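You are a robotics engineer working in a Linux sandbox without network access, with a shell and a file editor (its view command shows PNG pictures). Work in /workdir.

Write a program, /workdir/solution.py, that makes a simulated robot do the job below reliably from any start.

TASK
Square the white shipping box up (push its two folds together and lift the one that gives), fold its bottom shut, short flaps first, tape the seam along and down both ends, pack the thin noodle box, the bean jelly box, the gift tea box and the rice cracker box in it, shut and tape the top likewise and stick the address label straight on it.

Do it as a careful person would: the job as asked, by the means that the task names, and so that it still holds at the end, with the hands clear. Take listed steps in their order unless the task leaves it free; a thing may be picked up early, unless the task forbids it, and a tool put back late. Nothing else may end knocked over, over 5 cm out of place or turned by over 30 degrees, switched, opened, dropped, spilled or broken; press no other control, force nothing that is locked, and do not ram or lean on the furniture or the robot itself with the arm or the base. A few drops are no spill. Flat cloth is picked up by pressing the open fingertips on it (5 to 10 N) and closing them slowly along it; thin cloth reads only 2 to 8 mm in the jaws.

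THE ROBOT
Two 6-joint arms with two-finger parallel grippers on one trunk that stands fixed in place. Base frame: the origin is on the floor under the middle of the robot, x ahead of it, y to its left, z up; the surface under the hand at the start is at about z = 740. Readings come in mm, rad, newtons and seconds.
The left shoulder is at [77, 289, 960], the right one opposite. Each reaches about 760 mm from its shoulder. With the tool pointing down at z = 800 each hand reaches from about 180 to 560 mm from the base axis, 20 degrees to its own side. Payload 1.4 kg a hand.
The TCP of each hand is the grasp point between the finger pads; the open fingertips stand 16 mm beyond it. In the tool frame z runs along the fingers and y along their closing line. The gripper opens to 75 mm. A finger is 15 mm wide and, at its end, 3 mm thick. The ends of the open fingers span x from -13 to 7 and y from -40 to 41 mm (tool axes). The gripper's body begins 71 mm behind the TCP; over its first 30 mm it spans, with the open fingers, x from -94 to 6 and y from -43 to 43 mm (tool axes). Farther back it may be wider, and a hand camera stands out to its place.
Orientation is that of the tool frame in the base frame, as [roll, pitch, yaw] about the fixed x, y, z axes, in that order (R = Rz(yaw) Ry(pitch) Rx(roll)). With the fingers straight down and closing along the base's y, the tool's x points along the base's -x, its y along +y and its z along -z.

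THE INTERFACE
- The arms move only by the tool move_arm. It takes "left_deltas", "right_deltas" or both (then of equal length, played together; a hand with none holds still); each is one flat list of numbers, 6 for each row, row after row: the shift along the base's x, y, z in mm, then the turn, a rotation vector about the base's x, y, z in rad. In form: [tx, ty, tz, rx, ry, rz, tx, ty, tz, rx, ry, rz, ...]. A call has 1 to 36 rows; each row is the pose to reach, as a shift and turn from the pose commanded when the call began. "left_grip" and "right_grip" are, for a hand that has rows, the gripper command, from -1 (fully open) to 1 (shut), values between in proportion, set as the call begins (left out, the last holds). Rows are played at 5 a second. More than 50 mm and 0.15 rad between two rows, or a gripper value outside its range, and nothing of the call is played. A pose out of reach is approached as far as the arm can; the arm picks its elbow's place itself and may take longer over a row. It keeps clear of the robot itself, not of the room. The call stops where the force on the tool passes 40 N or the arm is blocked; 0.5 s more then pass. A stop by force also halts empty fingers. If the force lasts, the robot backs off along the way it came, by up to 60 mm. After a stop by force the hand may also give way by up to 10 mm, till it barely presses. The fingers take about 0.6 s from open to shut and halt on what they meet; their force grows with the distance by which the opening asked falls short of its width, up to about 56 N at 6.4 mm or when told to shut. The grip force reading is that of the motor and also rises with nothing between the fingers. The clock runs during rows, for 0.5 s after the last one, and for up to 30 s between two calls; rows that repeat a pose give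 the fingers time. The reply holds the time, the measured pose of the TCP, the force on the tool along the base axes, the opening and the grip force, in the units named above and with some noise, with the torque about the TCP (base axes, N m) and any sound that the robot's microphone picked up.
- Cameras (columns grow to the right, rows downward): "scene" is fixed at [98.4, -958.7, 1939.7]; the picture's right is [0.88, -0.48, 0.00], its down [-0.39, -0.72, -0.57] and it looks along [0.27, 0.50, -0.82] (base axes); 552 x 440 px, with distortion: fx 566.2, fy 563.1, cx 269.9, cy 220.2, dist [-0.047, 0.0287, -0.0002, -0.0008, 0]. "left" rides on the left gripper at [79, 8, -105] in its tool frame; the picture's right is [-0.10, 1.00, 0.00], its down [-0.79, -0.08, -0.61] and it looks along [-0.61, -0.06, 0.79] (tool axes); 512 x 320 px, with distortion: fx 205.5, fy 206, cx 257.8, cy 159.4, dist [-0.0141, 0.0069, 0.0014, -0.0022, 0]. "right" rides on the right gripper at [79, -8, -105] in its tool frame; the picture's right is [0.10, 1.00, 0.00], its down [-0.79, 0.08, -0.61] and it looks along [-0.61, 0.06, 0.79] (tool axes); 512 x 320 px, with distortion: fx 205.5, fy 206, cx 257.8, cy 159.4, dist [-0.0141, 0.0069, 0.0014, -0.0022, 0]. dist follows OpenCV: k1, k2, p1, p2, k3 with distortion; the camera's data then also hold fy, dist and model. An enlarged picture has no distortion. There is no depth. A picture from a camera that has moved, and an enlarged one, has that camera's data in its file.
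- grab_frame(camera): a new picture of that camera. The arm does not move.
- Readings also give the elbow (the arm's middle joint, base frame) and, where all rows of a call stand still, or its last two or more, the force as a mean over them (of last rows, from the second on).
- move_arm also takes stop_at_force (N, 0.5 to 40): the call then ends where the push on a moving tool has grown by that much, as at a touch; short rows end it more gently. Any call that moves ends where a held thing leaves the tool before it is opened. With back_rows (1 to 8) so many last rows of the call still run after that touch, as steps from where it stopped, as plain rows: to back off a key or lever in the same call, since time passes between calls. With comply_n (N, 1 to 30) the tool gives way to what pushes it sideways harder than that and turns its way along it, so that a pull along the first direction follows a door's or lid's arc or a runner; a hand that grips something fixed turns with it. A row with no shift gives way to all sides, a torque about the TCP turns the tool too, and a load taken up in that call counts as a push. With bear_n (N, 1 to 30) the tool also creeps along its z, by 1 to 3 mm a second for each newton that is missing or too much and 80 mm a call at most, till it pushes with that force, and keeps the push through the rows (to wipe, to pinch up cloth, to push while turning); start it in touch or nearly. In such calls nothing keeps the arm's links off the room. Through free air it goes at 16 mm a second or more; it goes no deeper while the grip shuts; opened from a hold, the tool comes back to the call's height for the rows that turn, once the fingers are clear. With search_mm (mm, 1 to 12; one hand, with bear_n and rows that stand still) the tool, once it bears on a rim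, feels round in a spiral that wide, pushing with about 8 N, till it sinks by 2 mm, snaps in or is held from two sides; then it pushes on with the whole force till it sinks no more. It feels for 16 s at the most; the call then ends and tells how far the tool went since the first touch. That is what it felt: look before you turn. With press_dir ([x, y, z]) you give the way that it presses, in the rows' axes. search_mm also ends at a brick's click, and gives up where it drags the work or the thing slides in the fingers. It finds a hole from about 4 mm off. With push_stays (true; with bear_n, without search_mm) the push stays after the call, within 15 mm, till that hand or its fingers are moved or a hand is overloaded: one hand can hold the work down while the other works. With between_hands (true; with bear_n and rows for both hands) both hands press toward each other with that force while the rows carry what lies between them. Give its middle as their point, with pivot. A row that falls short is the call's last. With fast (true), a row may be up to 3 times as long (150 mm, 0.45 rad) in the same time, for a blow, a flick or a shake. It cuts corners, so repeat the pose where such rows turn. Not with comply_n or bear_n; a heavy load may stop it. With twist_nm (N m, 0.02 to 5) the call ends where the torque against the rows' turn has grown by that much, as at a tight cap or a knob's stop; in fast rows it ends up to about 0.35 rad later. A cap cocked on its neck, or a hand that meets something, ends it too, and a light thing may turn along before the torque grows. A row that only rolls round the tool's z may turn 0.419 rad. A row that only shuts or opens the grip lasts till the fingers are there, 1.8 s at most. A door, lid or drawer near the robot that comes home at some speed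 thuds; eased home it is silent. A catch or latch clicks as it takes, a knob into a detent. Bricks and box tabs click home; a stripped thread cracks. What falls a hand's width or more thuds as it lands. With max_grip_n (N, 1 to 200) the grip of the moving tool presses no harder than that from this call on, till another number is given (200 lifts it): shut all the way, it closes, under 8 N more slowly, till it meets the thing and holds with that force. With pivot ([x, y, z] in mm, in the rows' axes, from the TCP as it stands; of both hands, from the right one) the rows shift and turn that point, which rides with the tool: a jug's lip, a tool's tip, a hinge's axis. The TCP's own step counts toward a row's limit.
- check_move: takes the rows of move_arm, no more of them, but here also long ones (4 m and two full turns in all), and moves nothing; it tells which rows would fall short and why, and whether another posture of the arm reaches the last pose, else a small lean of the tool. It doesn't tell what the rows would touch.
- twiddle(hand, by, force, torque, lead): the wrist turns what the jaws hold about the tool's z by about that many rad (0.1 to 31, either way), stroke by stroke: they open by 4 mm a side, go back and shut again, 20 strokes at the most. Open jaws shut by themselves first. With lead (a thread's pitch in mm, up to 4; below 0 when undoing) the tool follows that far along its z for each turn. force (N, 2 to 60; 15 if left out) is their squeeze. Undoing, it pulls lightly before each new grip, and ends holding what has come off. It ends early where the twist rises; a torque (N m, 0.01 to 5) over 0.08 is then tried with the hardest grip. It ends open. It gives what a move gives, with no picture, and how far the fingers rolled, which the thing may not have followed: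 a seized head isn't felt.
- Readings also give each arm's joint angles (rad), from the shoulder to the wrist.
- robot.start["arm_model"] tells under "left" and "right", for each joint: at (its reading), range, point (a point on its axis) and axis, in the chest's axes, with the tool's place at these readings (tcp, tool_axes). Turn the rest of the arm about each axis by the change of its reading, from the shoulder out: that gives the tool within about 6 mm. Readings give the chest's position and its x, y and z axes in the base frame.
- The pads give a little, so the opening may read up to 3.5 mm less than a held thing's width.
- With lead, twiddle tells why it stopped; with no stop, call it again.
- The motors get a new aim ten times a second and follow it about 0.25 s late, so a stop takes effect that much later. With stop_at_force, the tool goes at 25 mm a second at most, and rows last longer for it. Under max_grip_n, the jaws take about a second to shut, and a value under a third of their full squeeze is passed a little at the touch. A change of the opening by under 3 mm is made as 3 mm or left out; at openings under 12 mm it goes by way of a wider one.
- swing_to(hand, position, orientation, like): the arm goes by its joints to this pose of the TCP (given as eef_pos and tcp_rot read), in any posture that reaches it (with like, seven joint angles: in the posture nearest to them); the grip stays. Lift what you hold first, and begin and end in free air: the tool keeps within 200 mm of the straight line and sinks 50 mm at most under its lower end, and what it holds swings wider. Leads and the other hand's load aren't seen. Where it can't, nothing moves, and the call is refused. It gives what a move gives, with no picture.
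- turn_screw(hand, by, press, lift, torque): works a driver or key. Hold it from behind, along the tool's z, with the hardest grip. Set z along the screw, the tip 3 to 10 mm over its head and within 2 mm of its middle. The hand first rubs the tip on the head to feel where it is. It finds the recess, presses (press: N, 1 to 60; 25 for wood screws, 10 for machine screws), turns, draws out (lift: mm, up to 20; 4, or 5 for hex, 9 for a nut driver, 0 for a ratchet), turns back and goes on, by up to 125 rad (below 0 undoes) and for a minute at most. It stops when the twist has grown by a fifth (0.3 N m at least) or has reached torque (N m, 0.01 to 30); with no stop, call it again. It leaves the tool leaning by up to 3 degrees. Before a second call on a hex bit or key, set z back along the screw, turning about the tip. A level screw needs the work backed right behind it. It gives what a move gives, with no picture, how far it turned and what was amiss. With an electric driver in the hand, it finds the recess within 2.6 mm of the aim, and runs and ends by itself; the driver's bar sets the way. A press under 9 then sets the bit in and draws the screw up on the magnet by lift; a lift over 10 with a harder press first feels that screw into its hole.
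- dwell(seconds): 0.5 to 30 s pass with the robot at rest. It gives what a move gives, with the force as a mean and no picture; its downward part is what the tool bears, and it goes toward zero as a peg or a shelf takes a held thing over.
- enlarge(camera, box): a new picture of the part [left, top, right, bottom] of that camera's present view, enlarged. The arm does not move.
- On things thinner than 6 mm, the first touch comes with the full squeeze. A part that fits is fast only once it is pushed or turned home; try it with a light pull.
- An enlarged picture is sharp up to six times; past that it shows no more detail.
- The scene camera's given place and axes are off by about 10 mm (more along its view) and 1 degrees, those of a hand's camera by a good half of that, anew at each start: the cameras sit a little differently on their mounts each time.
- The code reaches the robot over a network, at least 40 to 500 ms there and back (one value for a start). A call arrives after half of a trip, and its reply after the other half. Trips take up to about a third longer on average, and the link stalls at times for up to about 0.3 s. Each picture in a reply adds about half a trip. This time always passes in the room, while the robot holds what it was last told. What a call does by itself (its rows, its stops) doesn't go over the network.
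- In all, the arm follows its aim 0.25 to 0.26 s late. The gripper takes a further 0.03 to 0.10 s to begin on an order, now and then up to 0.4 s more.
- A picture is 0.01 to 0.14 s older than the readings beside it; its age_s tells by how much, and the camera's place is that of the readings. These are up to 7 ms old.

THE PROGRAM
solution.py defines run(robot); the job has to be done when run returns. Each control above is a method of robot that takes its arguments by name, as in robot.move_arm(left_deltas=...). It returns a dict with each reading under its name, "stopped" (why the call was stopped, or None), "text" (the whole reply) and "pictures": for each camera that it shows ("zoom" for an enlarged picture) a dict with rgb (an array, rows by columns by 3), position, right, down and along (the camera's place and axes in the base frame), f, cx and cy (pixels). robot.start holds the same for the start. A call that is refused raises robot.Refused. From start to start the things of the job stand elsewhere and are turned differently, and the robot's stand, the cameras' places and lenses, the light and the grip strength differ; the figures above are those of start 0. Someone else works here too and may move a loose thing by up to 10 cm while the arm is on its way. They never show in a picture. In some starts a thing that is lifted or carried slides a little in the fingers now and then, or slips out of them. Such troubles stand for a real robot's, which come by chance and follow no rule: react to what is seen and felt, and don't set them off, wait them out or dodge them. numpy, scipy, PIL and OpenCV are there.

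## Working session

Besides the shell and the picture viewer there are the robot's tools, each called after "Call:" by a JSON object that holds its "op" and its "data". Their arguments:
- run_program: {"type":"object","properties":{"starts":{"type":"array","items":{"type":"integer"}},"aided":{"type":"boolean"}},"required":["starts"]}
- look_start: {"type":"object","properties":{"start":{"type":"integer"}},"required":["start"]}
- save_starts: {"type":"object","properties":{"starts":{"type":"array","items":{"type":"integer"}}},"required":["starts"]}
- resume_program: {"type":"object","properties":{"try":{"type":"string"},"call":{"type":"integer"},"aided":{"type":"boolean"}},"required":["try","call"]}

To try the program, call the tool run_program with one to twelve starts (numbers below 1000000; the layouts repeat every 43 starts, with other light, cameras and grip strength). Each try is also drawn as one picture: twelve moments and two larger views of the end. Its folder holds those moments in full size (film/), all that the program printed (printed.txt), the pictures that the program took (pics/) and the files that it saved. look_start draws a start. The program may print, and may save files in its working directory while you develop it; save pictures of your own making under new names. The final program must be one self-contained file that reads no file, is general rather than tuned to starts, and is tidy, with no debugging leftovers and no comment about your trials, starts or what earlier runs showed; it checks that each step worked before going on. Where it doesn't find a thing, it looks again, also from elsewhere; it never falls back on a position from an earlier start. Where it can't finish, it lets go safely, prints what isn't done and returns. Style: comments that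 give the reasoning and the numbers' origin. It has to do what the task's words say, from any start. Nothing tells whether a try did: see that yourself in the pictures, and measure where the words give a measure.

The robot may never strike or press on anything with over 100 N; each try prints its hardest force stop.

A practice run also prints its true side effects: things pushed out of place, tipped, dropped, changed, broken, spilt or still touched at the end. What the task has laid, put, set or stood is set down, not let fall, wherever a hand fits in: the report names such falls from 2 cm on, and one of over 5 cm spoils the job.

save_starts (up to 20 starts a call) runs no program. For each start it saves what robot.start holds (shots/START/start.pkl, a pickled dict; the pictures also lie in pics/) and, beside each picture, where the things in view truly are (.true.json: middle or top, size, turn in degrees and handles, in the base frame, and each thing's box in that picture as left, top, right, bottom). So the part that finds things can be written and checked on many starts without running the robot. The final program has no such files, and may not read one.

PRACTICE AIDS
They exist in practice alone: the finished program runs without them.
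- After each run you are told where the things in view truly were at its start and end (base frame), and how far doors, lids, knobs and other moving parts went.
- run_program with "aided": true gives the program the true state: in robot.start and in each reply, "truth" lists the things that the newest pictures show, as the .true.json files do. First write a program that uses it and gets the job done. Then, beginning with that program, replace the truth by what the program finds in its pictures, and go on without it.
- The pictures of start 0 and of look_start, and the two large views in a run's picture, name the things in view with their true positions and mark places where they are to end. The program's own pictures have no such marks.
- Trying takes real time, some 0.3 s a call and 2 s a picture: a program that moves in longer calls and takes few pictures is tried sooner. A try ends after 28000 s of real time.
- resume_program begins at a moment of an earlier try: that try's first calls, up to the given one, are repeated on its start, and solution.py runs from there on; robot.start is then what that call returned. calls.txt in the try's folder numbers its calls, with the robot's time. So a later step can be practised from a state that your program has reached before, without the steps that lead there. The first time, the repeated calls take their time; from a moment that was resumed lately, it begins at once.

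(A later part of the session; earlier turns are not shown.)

```bash
cd /workdir && ls && wc -l src/*.py *.py
```

```text
__pycache__
cal0.pkl
cal1.pkl
cal7.pkl
calib.py
calib2.py
calib3.py
col.py
core_old.py
core_v1.py
design.py
design2.py
dev.py
dev2.py
dry.py
dry2.py
dv.py
edge.py
gr2.py
gun.py
gunreach.py
job.py
job2.py
kin.py
label_try.py
layouts.py
mkcal.py
mont.py
off.py
ofl.py
pack.py
pics
r.sh
reach.py
rect.py
runs
shots
shut.py
solution.py
src
st.py
start0
surv.py
t1.py
t2.py
t3.py
t4.py
t5.py
top.py
v
   361 src/core.py
   323 src/steps1.py
   132 src/survey.py
   319 src/vision.py
    35 calib.py
    33 calib2.py
    13 calib3.py
    44 col.py
   294 core_old.py
   332 core_v1.py
    44 design.py
    53 design2.py
   130 dev.py
    57 dev2.py
    18 dry.py
    43 dry2.py
    47 dv.py
    70 edge.py
     9 gr2.py
    15 gun.py
    21 gunreach.py
   133 job.py
   113 job2.py
    30 kin.py
    25 label_try.py
    25 layouts.py
    18 mkcal.py
    15 mont.py
     6 off.py
    19 ofl.py
   157 pack.py
    14 reach.py
    17 rect.py
    46 shut.py
     9 solution.py
    30 st.py
    27 surv.py
     7 t1.py
     6 t2.py
    14 t3.py
    11 t4.py
    19 t5.py
    15 top.py
  3149 total
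```

```bash
cd /workdir && cat src/core.py
```

```text
import numpy as np
import cv2
from scipy.ndimage import gaussian_filter, map_coordinates
from scipy.optimize import least_squares
from scipy.spatial.transform import Rotation

HANDS = ('left', 'right')
X, Y, Z = np.eye(3)
TABLE = 740.0
TIP = 16.0                      # the fingertips stand this far beyond the TCP


class Trouble(Exception):
    """A step did not work and cannot be mended."""


def vec(*a):
    return np.array(a, float)


def unit(v):
    v = np.asarray(v, float)
    return v / np.linalg.norm(v)


def cross(a, b):
    return np.array([a[1] * b[2] - a[2] * b[1], a[2] * b[0] - a[0] * b[2], a[0] * b[1] - a[1] * b[0]])


def sind(a):
    return np.sin(np.radians(a))


def cosd(a):
    return np.cos(np.radians(a))


def wrap(a, period=360.0):
    return (a + period / 2) % period - period / 2


def heading(v):
    return float(np.degrees(np.arctan2(v[1], v[0])))


def rot(axis, angle):
    """Rotation matrix about a unit axis, angle in rad."""
    x, y, z = axis
    c, s = np.cos(angle), np.sin(angle)
    k = 1 - c
    return np.array([[c + x * x * k, x * y * k - z * s, x * z * k + y * s],
                     [y * x * k + z * s, c + y * y * k, y * z * k - x * s],
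                     [z * x * k - y * s, z * y * k + x * s, c + z * z * k]])


def turn(axis, degrees):
    return rot(axis, np.radians(degrees))


def expm(v):
    n = np.linalg.norm(v)
    return np.eye(3) if n < 1e-12 else rot(np.asarray(v) / n, n)


def logm(R):
    v = vec(R[2, 1] - R[1, 2], R[0, 2] - R[2, 0], R[1, 0] - R[0, 1]) / 2
    s, c = np.linalg.norm(v), (np.trace(R) - 1) / 2
    if c < -0.9:
        return Rotation.from_matrix(R).as_rotvec()
    return v if s < 1e-9 else v * np.arctan2(s, c) / s


def tool(z, x=None, y=None):
    """Tool orientation with the fingers along z and its x (or y) as near to the given one as can be."""
    z = unit(z)
    x = cross(y, z) if x is None else np.asarray(x, float)
    x = unit(x - z * (x @ z))
    return np.c_[x, cross(z, x), z]


def by_tip(p, R):
    """TCP pose that puts the fingertips at p."""
    return np.asarray(p, float) - TIP * R[:, 2], R


def between(a, b, s):
    return a[0] + (b[0] - a[0]) * s, expm(s * logm(b[1] @ a[1].T)) @ a[1]


def beads(a, b, radius, step=12):
    """Balls (x, y, z, radius) in a row from a to b."""
    n = max(1, int(np.linalg.norm(np.subtract(b, a)) / step))
    return [(*p, radius) for p in np.linspace(a, b, n + 1)]


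# ---------------------------------------------------------------- the arms

# The hand as balls in tool axes, measured in pictures of it: one finger with its pad at y = 0, and the rest.
FINGER = np.array([ball for z, back, thick in ((14, -5, 3), (5, -13, 6), (-8, -22, 11), (-22, -33, 15), (-36, -50, 20),
                                               (-50, -93, 25), (-62, -93, 25))
                   for y in {1.5, thick - 1.5} for ball in beads((back, y, z), (4, y, z), 1.5)])
PALM = np.array([ball for y in (-33, -11, 11, 33) for ball in beads((-88, y, -76), (-2, y, -76), 9)])
MOTOR = np.array(beads((-44, 0, -105), (-44, 0, -172), 29))
STALK = np.array(beads((-10, 0, -120), (75, 0, -120), 5) + [(84, 0, -120, 17)])
WRIST = vec(-44, 0, -166)                               # where the last two joints' axes meet


def hand_parts(pose, gap):
    finger = FINGER + [0, gap / 2, 0, 0]
    return [np.c_[pose[0] + part[:, :3] @ pose[1].T, part[:, 3]] for part in (finger, finger * [1, -1, 1, 1], PALM, MOTOR, STALK)]


class Arm:
    """Kinematics of one arm: as the motors read it, and as it truly stands."""
    JOINTS = [0, 1, 3, 4, 5, 6]                         # the third reading is a fixed dummy
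    MASS = (1.24, 0.85, 0.46, 0.35, 0.7)                # kg, upper arm to gripper: rough, they only scale the sag
    SAG = np.radians([0, 0.045, 0.03, 0.42, 0.7, 0])    # rad per N m of gravity, measured with the hand cameras

    STIFF = vec(80, 80, 80, 12, 12, 12)                 # N m per rad by which a joint lags its command

    def __init__(self, model, chest):
        self.at = np.array(model['at'])[self.JOINTS]
        self.range = np.array(model['range'])[self.JOINTS]
        self.point = np.array(model['point'])[self.JOINTS] + chest
        self.axis = np.array([unit(a) for a in np.array(model['axis'])[self.JOINTS]])
        self.tcp = np.array(model['tcp']) + chest
        self.axes = Rotation.from_matrix(np.array(model['tool_axes']).T).as_matrix()
        self.base = self.point[0]
        # Joint zeros (6, rad), tilt (2, rad) and shift (3, mm) of the foot, shift (3, mm) and turn (3, rad) of the camera.
        self.error = np.zeros(17)
        self.load = (0.0, np.zeros(3))                  # weight (N) and centre (tool axes) of what the hand holds
        self.works_at = TIP * Z                         # the point (tool axes) with which the hand pushes

    def chain(self, q):
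        """TCP, tool axes, and each joint's point and axis for these joint angles."""
        R, t, points, axes = np.eye(3), np.zeros(3), [], []
        for p, a, d in zip(self.point, self.axis, q - self.at):
            points.append(R @ p + t)
            axes.append(R @ a)
            step = rot(a, d)
            t = t + R @ (p - step @ p)
            R = R @ step
        return R @ self.tcp + t, R @ self.axes, np.array(points), np.array(axes)

    def sag(self, q):
        p, R, points, axes = self.chain(q)
        centres = np.vstack([(points[1:5] + points[2:6]) / 2, p + R @ vec(-40, 0, -100)])
        out = np.zeros(6)
        for i in range(1, 5):
            moment = (centres[i - 1:] - points[i]).T @ self.MASS[i - 1:]
            moment += (p + R @ self.load[1] - points[i]) * self.load[0] / 9.81
            out[i] = self.SAG[i] * (axes[i] @ cross(moment, -Z)) * 9.81e-3
        return out

    def command(self, q, push):
        """The pose to command so that the soft joints stand at q while they bear the load and push with this force."""
        p, R, points, axes = self.chain(q)
        torque = (np.cross(axes, p + R @ self.works_at - points) @ push
                  + np.cross(axes, p + R @ self.load[1] - points) @ Z * self.load[0]) / 1000
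        return self.chain(np.clip(q + torque / self.STIFF, self.range[:, 0] + 0.004, self.range[:, 1] - 0.004))[:2]

    def foot(self, error):
        R = expm(vec(error[6], error[7], 0))
        return self.base - R @ self.base + error[8:11], R

    def true_pose(self, q, error=None, sag=None):
        error = self.error if error is None else error
        p, R = self.chain(q + error[:6] + (self.sag(q) if sag is None else sag))[:2]
        t, F = self.foot(error)
        return F @ p + t, F @ R

    def parts(self, q, gap):
        """The hand's parts, the wrist, the forearm and the upper arm as they truly stand, each as balls."""
        p, R, points, axes = self.chain(q + self.error[:6] + self.sag(q))
        wrist = p + R @ WRIST
        out = axes[4] * np.sign(axes[4] @ (points[4] - wrist))
        links = [beads(wrist + 25 * out, wrist + 52 * out, 32) + beads(wrist + 45 * out, points[3], 35),
                 beads(points[3], points[2], 38, 25), beads(points[2], points[1], 42, 25)]
        t, F = self.foot(self.error)
        return [np.c_[part[:, :3] @ F.T + t, part[:, 3]] for part in hand_parts((p, R), gap) + [np.array(k) for k in links]]

    def solve(self, pose, q, steps=40):
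        """Joint angles for a pose as the motors would read it, and by how much they miss it (mm)."""
        q = np.array(q, float)
        for _ in range(steps):
            p, R, points, axes = self.chain(q)
            miss = np.r_[pose[0] - p, 200 * logm(pose[1] @ R.T)]        # a rad counts as 200 mm, the hand's length
            if miss @ miss < 0.01:
                break
            J = np.vstack([np.cross(axes, p - points).T, 200 * axes.T])
            step = np.linalg.solve(J.T @ J + 30 * np.eye(6), J.T @ miss)
            step *= min(1.0, 0.5 / np.abs(step).max())
            new = np.clip(q + step, self.range[:, 0] - 0.3, self.range[:, 1] + 0.3)
            if np.abs(new - q).max() < 1e-4:
                break
            q = new
        return q, float(np.linalg.norm(miss))

    def readings_for(self, pose, q):
        """Joint readings at which the tool truly has this pose, and the room left (rad; below 0: out of reach)."""
        t, F = self.foot(self.error)
        true, miss = self.solve((F.T @ (pose[0] - t), F.T @ pose[1]), q + self.error[:6])
        q = true - self.error[:6] - self.sag(true)
        room = min((q - self.range[:, 0]).min(), (self.range[:, 1] - q).min())
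        return q, room if miss < 1 else min(room, -miss / 200)

    def posture(self, pose):
        """As readings_for, starting from an elbow-up posture that faces the pose."""
        wrist = pose[0] + pose[1] @ WRIST
        swing = np.radians(heading(wrist - self.base)) * self.axis[0, 2]
        return self.readings_for(pose, vec(swing, 0.5, 1.3, 0.7, 1.57, 0))


class Robot:
    """Moves the hands in true coordinates, and keeps track of what they were told."""

    def __init__(self, robot):
        self.robot = robot
        self.now = dict(robot.start)
        self.arm = {h: Arm(robot.start['arm_model'][h], np.array(robot.start['chest position'])) for h in HANDS}
        self.aim = {h: self.joints(h) for h in HANDS}            # commanded joint angles
        self.told = {h: self.read_pose(h) for h in HANDS}        # commanded pose, in the motors' terms
        self.push = {h: np.zeros(3) for h in HANDS}              # commanded push

    def call(self, name, **args):
        reply = getattr(self.robot, name)(**args)
        self.now.update(reply)
        return reply

    def joints(self, h):
        return np.array(self.now[h + '_joint angles'])[Arm.JOINTS]

    def read_pose(self, h):
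        return np.array(self.now[h + '_eef_pos']), Rotation.from_euler('xyz', self.now[h + '_tcp_rot']).as_matrix()

    def pose(self, h):
        """Where the TCP truly is."""
        return self.arm[h].true_pose(self.joints(h))

    def goal(self, h):
        """Where the TCP would truly be if it followed its command."""
        return self.arm[h].true_pose(self.aim[h])

    def tip(self, h):
        p, R = self.pose(h)
        return p + TIP * R[:, 2]

    def gap(self, h):
        return self.now[h + '_finger_gap']

    def force(self, h):
        return np.array(self.now[h + '_ft_force'])

    def play(self, tracks, grip=None, **options):
        """Plays rows of (joint readings, push)."""
        poses = {h: [self.told[h]] for h in tracks}
        for k in range(max(len(t) for t in tracks.values())):
            step = {h: (poses[h][-1], self.arm[h].command(*t[min(k, len(t) - 1)])) for h, t in tracks.items()}
            parts = 1 + int(max(max(np.linalg.norm(a[0] - b[0]) / 48, np.linalg.norm(logm(a[1] @ b[1].T)) / 0.145)
                                for a, b in step.values()))         # a row may be 50 mm and 0.15 rad long
            for h, (a, b) in step.items():
                poses[h] += [between(a, b, (i + 1) / parts) for i in range(parts)]
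        for first in range(1, len(next(iter(poses.values()))), 36):
            args = dict(options)
            for h in poses:
                p0, R0 = self.told[h]
                rows = poses[h][first:first + 36]
                args[h + '_deltas'] = [float(x) for p, R in rows for x in np.r_[p - p0, logm(R @ R0.T)]]
                self.told[h] = rows[-1]
                if grip and h in grip and first == 1:
                    args[h + '_grip'] = float(grip[h])
            reply = self.call('move_arm', **args)
            short = [line for line in reply['text'].split('\n') if 'out of reach' in line]
            if reply['stopped'] or short:
                for h in poses:
                    self.aim[h], self.push[h], self.told[h] = self.joints(h), np.zeros(3), self.read_pose(h)
                raise Trouble(reply['stopped'] or short[0])
        for h, t in tracks.items():
            self.aim[h], self.push[h] = t[-1]

    def reach(self, h, pose, q):
        q, room = self.arm[h].readings_for(pose, q)
        if room < -0.06:
            raise Trouble(f'the {h} hand cannot reach {np.round(pose[0])} ({room:.2f}, {np.round(q, 2).tolist()})')
        return np.clip(q, self.arm[h].range[:, 0] + 0.004, self.arm[h].range[:, 1] - 0.004)

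    def room(self, h, poses):
        """The least room (rad) that the joints have along these poses."""
        q, least = self.arm[h].posture(poses[0])
        for pose in poses[1:]:
            if least < -0.3:
                break
            q, room = self.arm[h].readings_for(pose, q)
            least = min(least, room)
        return least

    def choose(self, h, way, options, enough=0.15):
        """The first of the options for which the poses way(*option) are well in reach, else the one nearest to it."""
        best = None
        for option in options:
            room = self.room(h, way(*option))
            if room >= enough:
                return option
            if best is None or room > best[0]:
                best = room, option
        return best[1]

    def move(self, left=None, right=None, speed=150, spin=0.6, hold=0, grip=None, **options):
        """Straight lines through poses (place, axes and, if given, a push in N), both hands in step.

        speed is in mm/s and spin in rad/s; a push changes by 12 N a second at most."""
        ways = {h: w if isinstance(w, list) else [w] for h, w in zip(HANDS, (left, right)) if w is not None}
        legs = max(len(w) for w in ways.values())
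        for h, w in ways.items():
            w = [(*pose, np.zeros(3))[:3] for pose in w]
            ways[h] = [(*self.goal(h), self.push[h])] + w + [w[-1]] * (legs - len(w))
        tracks = {h: [(self.aim[h], self.push[h])] for h in ways}
        for k in range(legs):
            time = max(max(np.linalg.norm(w[k + 1][0] - w[k][0]) / speed + np.linalg.norm(w[k + 1][2] - w[k][2]) / 12,
                           np.linalg.norm(logm(w[k + 1][1] @ w[k][1].T)) / spin) for w in ways.values())
            n = max(1, int(np.ceil(time * 5 - 0.05)))               # five rows a second
            for h, w in ways.items():
                for s in np.arange(1, n + 1) / n:
                    q = self.reach(h, between(w[k], w[k + 1], s), tracks[h][-1][0])
                    tracks[h].append((q, w[k][2] + (w[k + 1][2] - w[k][2]) * s))
        self.play({h: t[1:] + t[-1:] * hold for h, t in tracks.items()}, grip, **options)

    def swing(self, left=None, right=None, speed=220, spin=0.7, hold=0, grip=None):
        """Goes to a pose, or to joint angles, by the joints, which gets round the wrist's limits."""
        tracks = {}
        for h, pose in zip(HANDS, (left, right)):
            if pose is None:
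                continue
            arm, start, n = self.arm[h], self.aim[h], 4
            end, room = arm.posture(pose) if isinstance(pose, tuple) else (pose, 0)
            if room < 0:
                raise Trouble(f'the {h} hand cannot reach {np.round(pose[0])} ({room:.2f}, {np.round(end, 2).tolist()})')
            while True:
                rows = [arm.chain(start + (end - start) * i / n)[:2] for i in range(n + 1)]
                load = 5 * max(max(np.linalg.norm(a[0] - b[0]) / speed, np.linalg.norm(logm(a[1] @ b[1].T)) / spin)
                               for a, b in zip(rows, rows[1:]))
                if load <= 1:
                    break
                n = int(n * load) + 1
            tracks[h] = [(start + (end - start) * min(1, (i + 1) / n), np.zeros(3)) for i in range(n + hold)]
        self.play(tracks, grip)

    def settle(self, left=None, right=None, within=1.2, tries=3):
        """In free air: makes up for the joints' friction, which leaves the tool some mm short of its command."""
        want = {h: self.reach(h, p, self.aim[h]) for h, p in zip(HANDS, (left, right)) if p is not None}
        for _ in range(tries):
            miss = {h: np.linalg.norm(self.arm[h].true_pose(q)[0] - self.pose(h)[0]) for h, q in want.items()}
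            if max(miss.values()) > 22:                             # far more than friction and a load explain
                raise Trouble('something is in the way of a hand')
            tracks = {h: [(self.aim[h] + np.clip(q - self.joints(h), -0.03, 0.03), np.zeros(3))] for h, q in want.items() if miss[h] > within}
            if not tracks:
                break
            self.play(tracks)

    def grip(self, h, value, rows=4, **options):
        self.play({h: [(self.aim[h], self.push[h])] * rows}, {h: value}, **options)
```

```bash
cd /workdir && cat src/vision.py
```

```text
from core import *


# ---------------------------------------------------------------- seeing

def colour(hue, width=22.0):
    """A channel that is high where a picture has a strong colour of this hue (degrees)."""
    def channel(rgb):
        r, g, b = np.moveaxis(rgb / (rgb.max(2, keepdims=True) + 15), 2, 0)
        x, y = r - (g + b) / 2, 0.866 * (g - b)
        ahead, beside = x * cosd(hue) + y * sind(hue), y * cosd(hue) - x * sind(hue)
        return np.maximum(ahead - 0.4 * np.abs(beside) / np.tan(np.radians(width)), 0)
    return channel


def white(rgb):
    """Brightness on a log scale, so that an edge is as strong in any exposure."""
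    return np.log(rgb.min(2) + 25)


def dark(rgb):
    return -np.log(rgb.max(2) + 25)


RED, BROWN, GREEN, BLUE, PURPLE = colour(0, 14), colour(28, 16), colour(120, 30), colour(215), colour(272)


class View:
    """A hand camera's picture without its distortion, and where it was truly taken."""

    def __init__(self, picture, hand, arms, joints, gaps):
        self.hand, self.arms, self.joints, self.gaps = hand, arms, joints, gaps
        self.focus, self.centre = vec(picture['f'], picture.get('fy', picture['f'])), vec(picture['cx'], picture['cy'])
        lens = np.array([[self.focus[0], 0, self.centre[0]], [0, self.focus[1], self.centre[1]], [0, 0, 1]])
        flat = lambda image: cv2.undistort(image.astype(np.float32), lens, np.array(picture.get('dist', np.zeros(5)), float))
        self.covered = flat(np.ones(picture['rgb'].shape[:2])) > 0.99
        rgb = cv2.GaussianBlur(flat(picture['rgb']), (0, 0), 0.7)
        grey = rgb[(rgb.min(2) > 0.7 * rgb.max(2)) & (rgb.min(2) > 70)].sum(0) + 1      # table, card and walls
        self.rgb = (rgb * grey.mean() / grey).astype(np.float32)
        p, R = arms[hand].chain(joints[hand])[:2]
        axes = Rotation.from_matrix(np.c_[picture['right'], picture['down'], picture['along']]).as_matrix()
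        self.mount = R.T @ (picture['position'] - p), R.T @ axes
        self.sag = arms[hand].sag(joints[hand])
        self.images = {}
        self.update()

    def image(self, channel):
        if channel not in self.images:
            self.images[channel] = np.float32(channel(self.rgb))
        return self.images[channel]

    def camera(self, error):
        p, R = self.arms[self.hand].true_pose(self.joints[self.hand], error, self.sag)
        return p + R @ (self.mount[0] + self.mount[1] @ error[11:14]), R @ self.mount[1] @ expm(error[14:17])

    def update(self):
        """Takes over the arms' present calibration, and masks out what the robot hides."""
        self.place, self.axes = self.camera(self.arms[self.hand].error)
        hidden = np.uint8(~self.covered)
        for h, arm in self.arms.items():
            for part in arm.parts(self.joints[h], self.gaps[h])[:3 if h == self.hand else None]:
                rim = (part[:, None, :3] + (part[:, 3:, None] + 5) * np.vstack([self.axes.T, -self.axes.T])).reshape(-1, 3)
                rim = rim[(rim - self.place) @ self.axes[:, 2] > 15]
                if len(rim) > 2:
                    cv2.fillConvexPoly(hidden, cv2.convexHull(np.int32(self.project(rim).clip(-4000, 4000))), 1)
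        hidden[[0, -1]] = hidden[:, [0, -1]] = 1
        self.clear = cv2.dilate(hidden, np.ones((5, 5))) == 0

    def project(self, points, camera=None):
        place, axes = camera or (self.place, self.axes)
        local = (points - place) @ axes
        return local[..., :2] / np.maximum(local[..., 2:], 1) * self.focus + self.centre

    def on_level(self, pixels, height):
        """The points at this height that these pixels show."""
        rays = np.c_[(pixels - self.centre) / self.focus, np.ones(len(pixels))] @ self.axes.T
        return self.place + rays * (height - self.place[2]) / np.minimum(rays[:, 2:], -1e-3)

    def index(self, pixels):
        rows, columns = self.clear.shape
        return np.clip(pixels[..., 1] + 0.5, 0, rows - 1).astype(int), np.clip(pixels[..., 0] + 0.5, 0, columns - 1).astype(int)

    def detail(self, p):
        """How well the view shows the surroundings of a place on the table."""
        points = p + np.array([(a, b, 0) for a in (-50, 0, 50) for b in (-50, 0, 50)])
        sight = p - self.place
        shown = self.clear[self.index(self.project(points))].mean() * (sight @ self.axes[:, 2] > 30)
        return shown ** 2 * abs(sight[2]) / np.linalg.norm(sight) ** 3

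    def sample(self, channel, points):
        """The channel's value at these points; nan where the view does not show them."""
        at = self.index(self.project(points))
        return np.where(self.clear[at], self.image(channel)[at], np.nan)

    def edge_distances(self, channel, sided):
        """For each of 16 directions, the distance (px) to the nearest edge that rises that way."""
        dx, dy = (cv2.Sobel(cv2.GaussianBlur(self.image(channel), (0, 0), 0.7), cv2.CV_32F, *d) for d in ((1, 0), (0, 1)))
        edges = (cv2.Canny(np.int16(1000 * dx), np.int16(1000 * dy), 130, 200, L2gradient=True) > 0) & self.clear
        angle, period = np.degrees(np.arctan2(dy, dx)), 360 if sided else 180
        return np.array([cv2.distanceTransform(np.uint8(~(edges & (np.abs(wrap(angle - 22.5 * k, period)) < 20))), cv2.DIST_L2, 3)
                         for k in range(16)])

    def outline(self, shape, points, along, inward, faces):
        """Where the shape's edge points lie in the picture, their normals there, and which of them can be seen."""
        pixels = self.project(points)
        step = self.project(points + along) - pixels
        length = np.linalg.norm(step, axis=-1, keepdims=True) + 1e-9
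        normal = step[..., ::-1] * [-1, 1] / length
        normal *= np.where(((self.project(points + inward) - pixels) * normal).sum(-1, keepdims=True) < 0, -1, 1)
        sight = self.place - points
        a, b = ((sight * face).sum(-1) > 0 for face in faces)
        seen = (a ^ b if shape.sided else a | b) & (sight @ self.axes[:, 2] < -25) & self.clear[self.index(pixels)]
        return pixels, normal, seen

    def edges_near(self, shape, pose, reach):
        """The strongest edge within `reach` px of each of the shape's points: which points, where, normals, and how many are in view."""
        pixels, normal, seen = self.outline(shape, *shape.at(pose))
        steps = np.arange(-reach - 1, reach + 1.01, 0.5)
        lines = pixels[:, None] + steps[:, None] * normal[:, None]
        beside = normal[:, None, ::-1] * [1.5, -1.5]
        image = self.image(shape.channel)
        profile = sum(map_coordinates(image, np.moveaxis(lines + k * beside, 2, 0)[::-1], order=1, mode='nearest') for k in (-1, 0, 1)) / 3
        rise = (profile[:, 2:] - profile[:, :-2]) * self.clear[self.index(lines[:, 1:-1])]
        rise = rise if shape.sided else np.abs(rise)
        peak = (rise[:, 1:-1] >= rise[:, :-2]) & (rise[:, 1:-1] > rise[:, 2:])
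        best = np.argmax(peak * rise[:, 1:-1] * np.exp(-(steps[2:-2] / reach) ** 2), 1) + 1
        a, b, c = (rise[np.arange(len(best)), best + k] for k in (-1, 0, 1))
        offset = steps[best + 1] + 0.25 * np.clip((a - c) / np.minimum(a - 2 * b + c, -1e-9), -2, 2)
        found = np.flatnonzero(seen & (b > 0.025) & (b >= np.maximum(a, c)))
        return found, (pixels + offset[:, None] * normal)[found], normal[found], seen.sum()


class Shape:
    """A thing's edges as points in its own frame, whose origin lies on the table.

    An edge is (start, end, normal of one face, normal of the other, direction into the thing). A sided shape is
    matched by its silhouette, where the channel rises into the thing; any other by all edges that face the camera."""

    def __init__(self, channel, edges, step, sided=True, leans=1):
        self.channel, self.sided, self.leans, rows = channel, sided, leans, []
        for a, b, *directions in np.array(edges, float):
            n = max(1, round(np.linalg.norm(b - a) / step))
            rows += [(a + (b - a) * (k + 0.5) / n, unit(b - a), *directions) for k in range(n)]
        self.rows = np.array(rows).transpose(1, 0, 2)

    def at(self, pose):
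        """pose: x, y, yaw and, if given, shear, height, roll and pitch (mm, degrees)."""
        x, y, yaw, shear, height, roll, pitch = np.r_[pose, np.zeros(7 - len(pose))]
        frame = np.eye(3)
        frame[[0, self.leans], self.leans] = sind(shear), cosd(shear)
        points, along, a, b, inward = self.rows @ (turn(Z, yaw) @ turn(X, roll) @ turn(Y, pitch) @ frame).T
        return points + vec(x, y, TABLE + height), along, inward, (a, b)


def cuboid(size, foot=(0, 0, 0)):
    """The edges of a cuboid whose underside's middle is at `foot`."""
    half, edges = vec(*size) / 2, []
    middle = vec(*foot) + half * Z
    for along, first, second in ((X, Y, Z), (Y, Z, X), (Z, X, Y)):
        for a in (first, -first):
            for b in (second, -second):
                edges.append((middle + (a + b - along) * half, middle + (a + b + along) * half, a, b, -(a + b)))
    return edges


def border(*corners):
    """The edges of a level patch along these corners, which go round it counterclockwise."""
    corners = np.array(corners, float)
    return [(a, b, Z, -Z, unit(cross(Z, b - a))) for a, b in zip(corners, corners[1:])]


def search(shape, views, places, yaws, slack=5.0, shears=(0,)):
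    """The poses of the grid that lay the shape's edges on those of the pictures best, within `slack` px; the best first."""
    places = np.c_[places, np.zeros(len(places))]
    turns = [(yaw, shear) for yaw in yaws for shear in shears]
    scores = np.zeros((len(turns), len(places)))
    for view in views:
        distances = view.edge_distances(shape.channel, shape.sided)
        for score, turned in zip(scores, turns):
            points, *rest = shape.at((0, 0, *turned))
            pixels, normal, seen = view.outline(shape, points + places[:, None], *rest)
            direction = np.rint(np.arctan2(normal[..., 1], normal[..., 0]) * 8 / np.pi).astype(int) % 16
            match = np.maximum(1 - (distances[(direction, *view.index(pixels))] / slack) ** 2, 0)
            score += (seen * (match - 0.3)).sum(1)              # 0.3: what a wrong pose finds by chance
    best = []
    for k in np.argsort(-scores, axis=None)[:400]:
        pose = np.r_[places[k % len(places), :2], turns[k // len(places)]]
        if len(best) < 4 and all(np.abs(pose - other).max() > 17 for other in best):
            best.append(pose)
    return best


def grid(centre, reach, step):
    steps = np.arange(-(reach // step), reach // step + 1) * step
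    return np.array([(centre[0] + a, centre[1] + b) for a in steps for b in steps if np.hypot(a, b) <= reach + step / 2])


class Match:
    """A shape's pose, refined on the pictures. spread: how far each of the pose's numbers may plausibly be off."""

    def __init__(self, shape, views, pose, spread=(15, 15, 8), reaches=(7, 4, 2.5)):
        self.shape, self.views = shape, views
        free = np.flatnonzero(spread)
        start = np.r_[pose, np.zeros(7 - len(pose))]
        scale = np.eye(7)[free] * np.array(spread)[free, None]
        x = np.zeros(len(free))
        for reach in reaches:
            self.edges = [view.edges_near(shape, start + x @ scale, reach) for view in views]
            x = least_squares(lambda x: np.r_[self.misses(start + x @ scale), x], x, loss='cauchy', f_scale=reach / 3.5, max_nfev=12).x
        self.pose = start + x @ scale
        self.hits = int((np.abs(self.misses(self.pose)) < 1.2).sum())
        self.seen = sum(e[3] for e in self.edges)
        self.share = self.hits / max(self.seen, 1)
        self.score = self.hits - 0.35 * self.seen

    def misses(self, pose, cameras=None):
        points = self.shape.at(pose)[0]
        return np.concatenate([((view.project(points[found], cameras and cameras[k]) - pixels) * normal).sum(1)
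                               for k, (view, (found, pixels, normal, _)) in enumerate(zip(self.views, self.edges))])


def best_match(shape, views, poses, **options):
    return max((Match(shape, views, pose, **options) for pose in poses), key=lambda match: match.score)


def nearby(shape, views, guess, good, shears=(0,)):
    """The shape within 30 mm and 9 degrees of the guess, if that share of its edges is found there."""
    poses = search(shape, views, grid(guess, 30, 6), guess[2] + np.arange(-9, 10, 3), 4, shears)
    match = best_match(shape, views, poses, spread=(15, 15, 8, max(shears)))
    return match if match.hits >= 20 and match.share >= good else None


def around(shape, views, guess, good, shears=(0,)):
    """The shape near the guess, or else as far from it as a push or a slip may have taken it."""
    wide = lambda: search(shape, views, grid(guess, 170, 10), guess[2] + np.arange(-40, 41, 5), 6)
    return nearby(shape, views, guess, good, shears) or best_match(shape, views, wide(), spread=(15, 15, 8, max(shears)))


def locate(shape, views, height, yaws, channel=None, reach=45, allowed=lambda p: True):
    """Finds a coloured thing anywhere on the table: patches of its colour tell where to try its shape."""
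    spots = []
    for view in views:
        strong = np.uint8((view.image(channel or shape.channel) > 0.2) & view.clear)
        _, _, stats, middles = cv2.connectedComponentsWithStats(cv2.morphologyEx(strong, cv2.MORPH_CLOSE, np.ones((5, 5))))
        for p, area in zip(view.on_level(middles[1:], TABLE + height), stats[1:, cv2.CC_STAT_AREA]):
            if 15 < area < 25000 and 170 < p[0] < 820 and -900 < p[1] < 500 and allowed(p):
                spots.append(p)
    spots, matches = np.array(spots), []
    while len(spots) and len(matches) < 4:
        near = np.linalg.norm(spots - spots[:, None], axis=2) < 35
        group = near[near.sum(1).argmax()]
        p, spots = spots[group].mean(0), spots[~group]
        close = sorted(views, key=lambda view: -view.detail(p))[:4]
        matches.append(best_match(shape, close, search(shape, close, grid(p, reach, 7), yaws, slack=4)))
    return max((m for m in matches if allowed(m.pose)), key=lambda m: m.score, default=None)


def flat_carton():
    """The flaps of the flat carton's upper layer; the origin lies under the middle of the lower layer's long wall."""
    edges = []
    for left, right, end in ((-117, 47, 133), (53, 287, 137)):
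        at = lambda along, across: (along, across, np.interp(along, [-120, 50], [7.5, 13.5]))
        edges += border(at(right, 56), at(right, end), at(left, end), at(left, 56))
        edges += border(at(left, -56), at(left, -end), at(right, -end), at(right, -56))
    return Shape(white, edges, 12)


FLAT = flat_carton()
# The gun's blue handle and hub; its x points from the handle to the roller.
GUN = Shape(BLUE, cuboid((128, 22, 32), (-89.5, -18, 13))
            + border(*[(37.5 + 36.5 * cosd(a), 9 + 36.5 * sind(a), 55) for a in range(0, 361, 18)]), 10)
# The white of the label on its feeder; its x points to the red band, which takes the last 14 of its 114 mm.
LABEL = Shape(white, border((43, -38, 75), (43, 38, 75), (-57, 38, 75), (-57, -38, 75), (43, -38, 75)), 8)
GOODS = {'thin noodle box': ((140, 48, 28), BLUE), 'bean jelly box': ((130, 40, 30), PURPLE),
         'gift tea box': ((100, 52, 40), GREEN), 'rice cracker box': ((90, 54, 40), BROWN)}

# What the makers' figures allow an arm's errors to be (see Arm.error).
ERRORS = np.r_[np.radians([1, 1, 1, 3, 3, 3, 0.7, 1.2]), 4, 3, 2, 5, 5, 7, np.radians([0.5, 0.5, 0.5])]
UNCALIBRATED = dict(spread=(30, 30, 10, 0, 15, 4, 4), reaches=(14, 9, 5, 2.5))


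def calibrate(arms, views, guess):
    """Finds both arms' errors, and the flat carton's pose, from views of it. Returns the pose and the views that agree."""
    matches = []
    for view in views:          # at first each view finds the carton by itself, with all six freedoms
        poses = search(FLAT, [view], grid(guess, 90, 12), guess[2] + np.arange(-15, 16, 5), slack=9)
        matches.append(best_match(FLAT, [view], poses[:2], **UNCALIBRATED))
    matches = [m for m in matches if m.share > 0.7 and m.hits > 30]
    if not matches:
        return guess, []
    x = np.r_[np.zeros(34), np.median([m.pose[:3] for m in matches], 0)]
    errors = lambda x: dict(zip(HANDS, x[:34].reshape(2, 17) * ERRORS))

    def misses(x):
        error = errors(x)
        return np.concatenate([m.misses(x[34:], [m.views[0].camera(error[m.views[0].hand])]) for m in matches])

    for scale in (6, 1.5, 0.8):
        # A view's points err together, so three px count as one standard deviation.
        robust = lambda r: np.sign(r) * scale * np.sqrt(np.log1p((r / scale) ** 2))
        x = least_squares(lambda x: np.r_[robust(misses(x)) / 2, x[:34]], x, max_nfev=12).x
        for h in HANDS:
            arms[h].error = errors(x)[h]
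        for view in views:
            view.update()
        matches = [Match(FLAT, [view], x[34:], spread=(1, 1, 0.3), reaches=(scale + 2,)) for view in views]
        matches = [m for m in matches if m.share > 0.6 and m.hits > 15]
        if not matches:
            break
    return x[34:], [m.views[0] for m in matches]


def table_edge(views, flat):
    """The x of the table's near edge, which runs along y: nearer than that, the views show the brown floor."""
    xs = np.arange(120, flat[0], 3.0)
    points = np.array([[(x, y, TABLE) for y in range(-600, 200, 20)] for x in xs])
    brown = np.concatenate([view.sample(BROWN, points) for view in views], 1)
    share = (brown > 0.15).sum(1) / (np.isfinite(brown).sum(1) + 1)
    return xs[share > 0.25].max(initial=xs[0])
```

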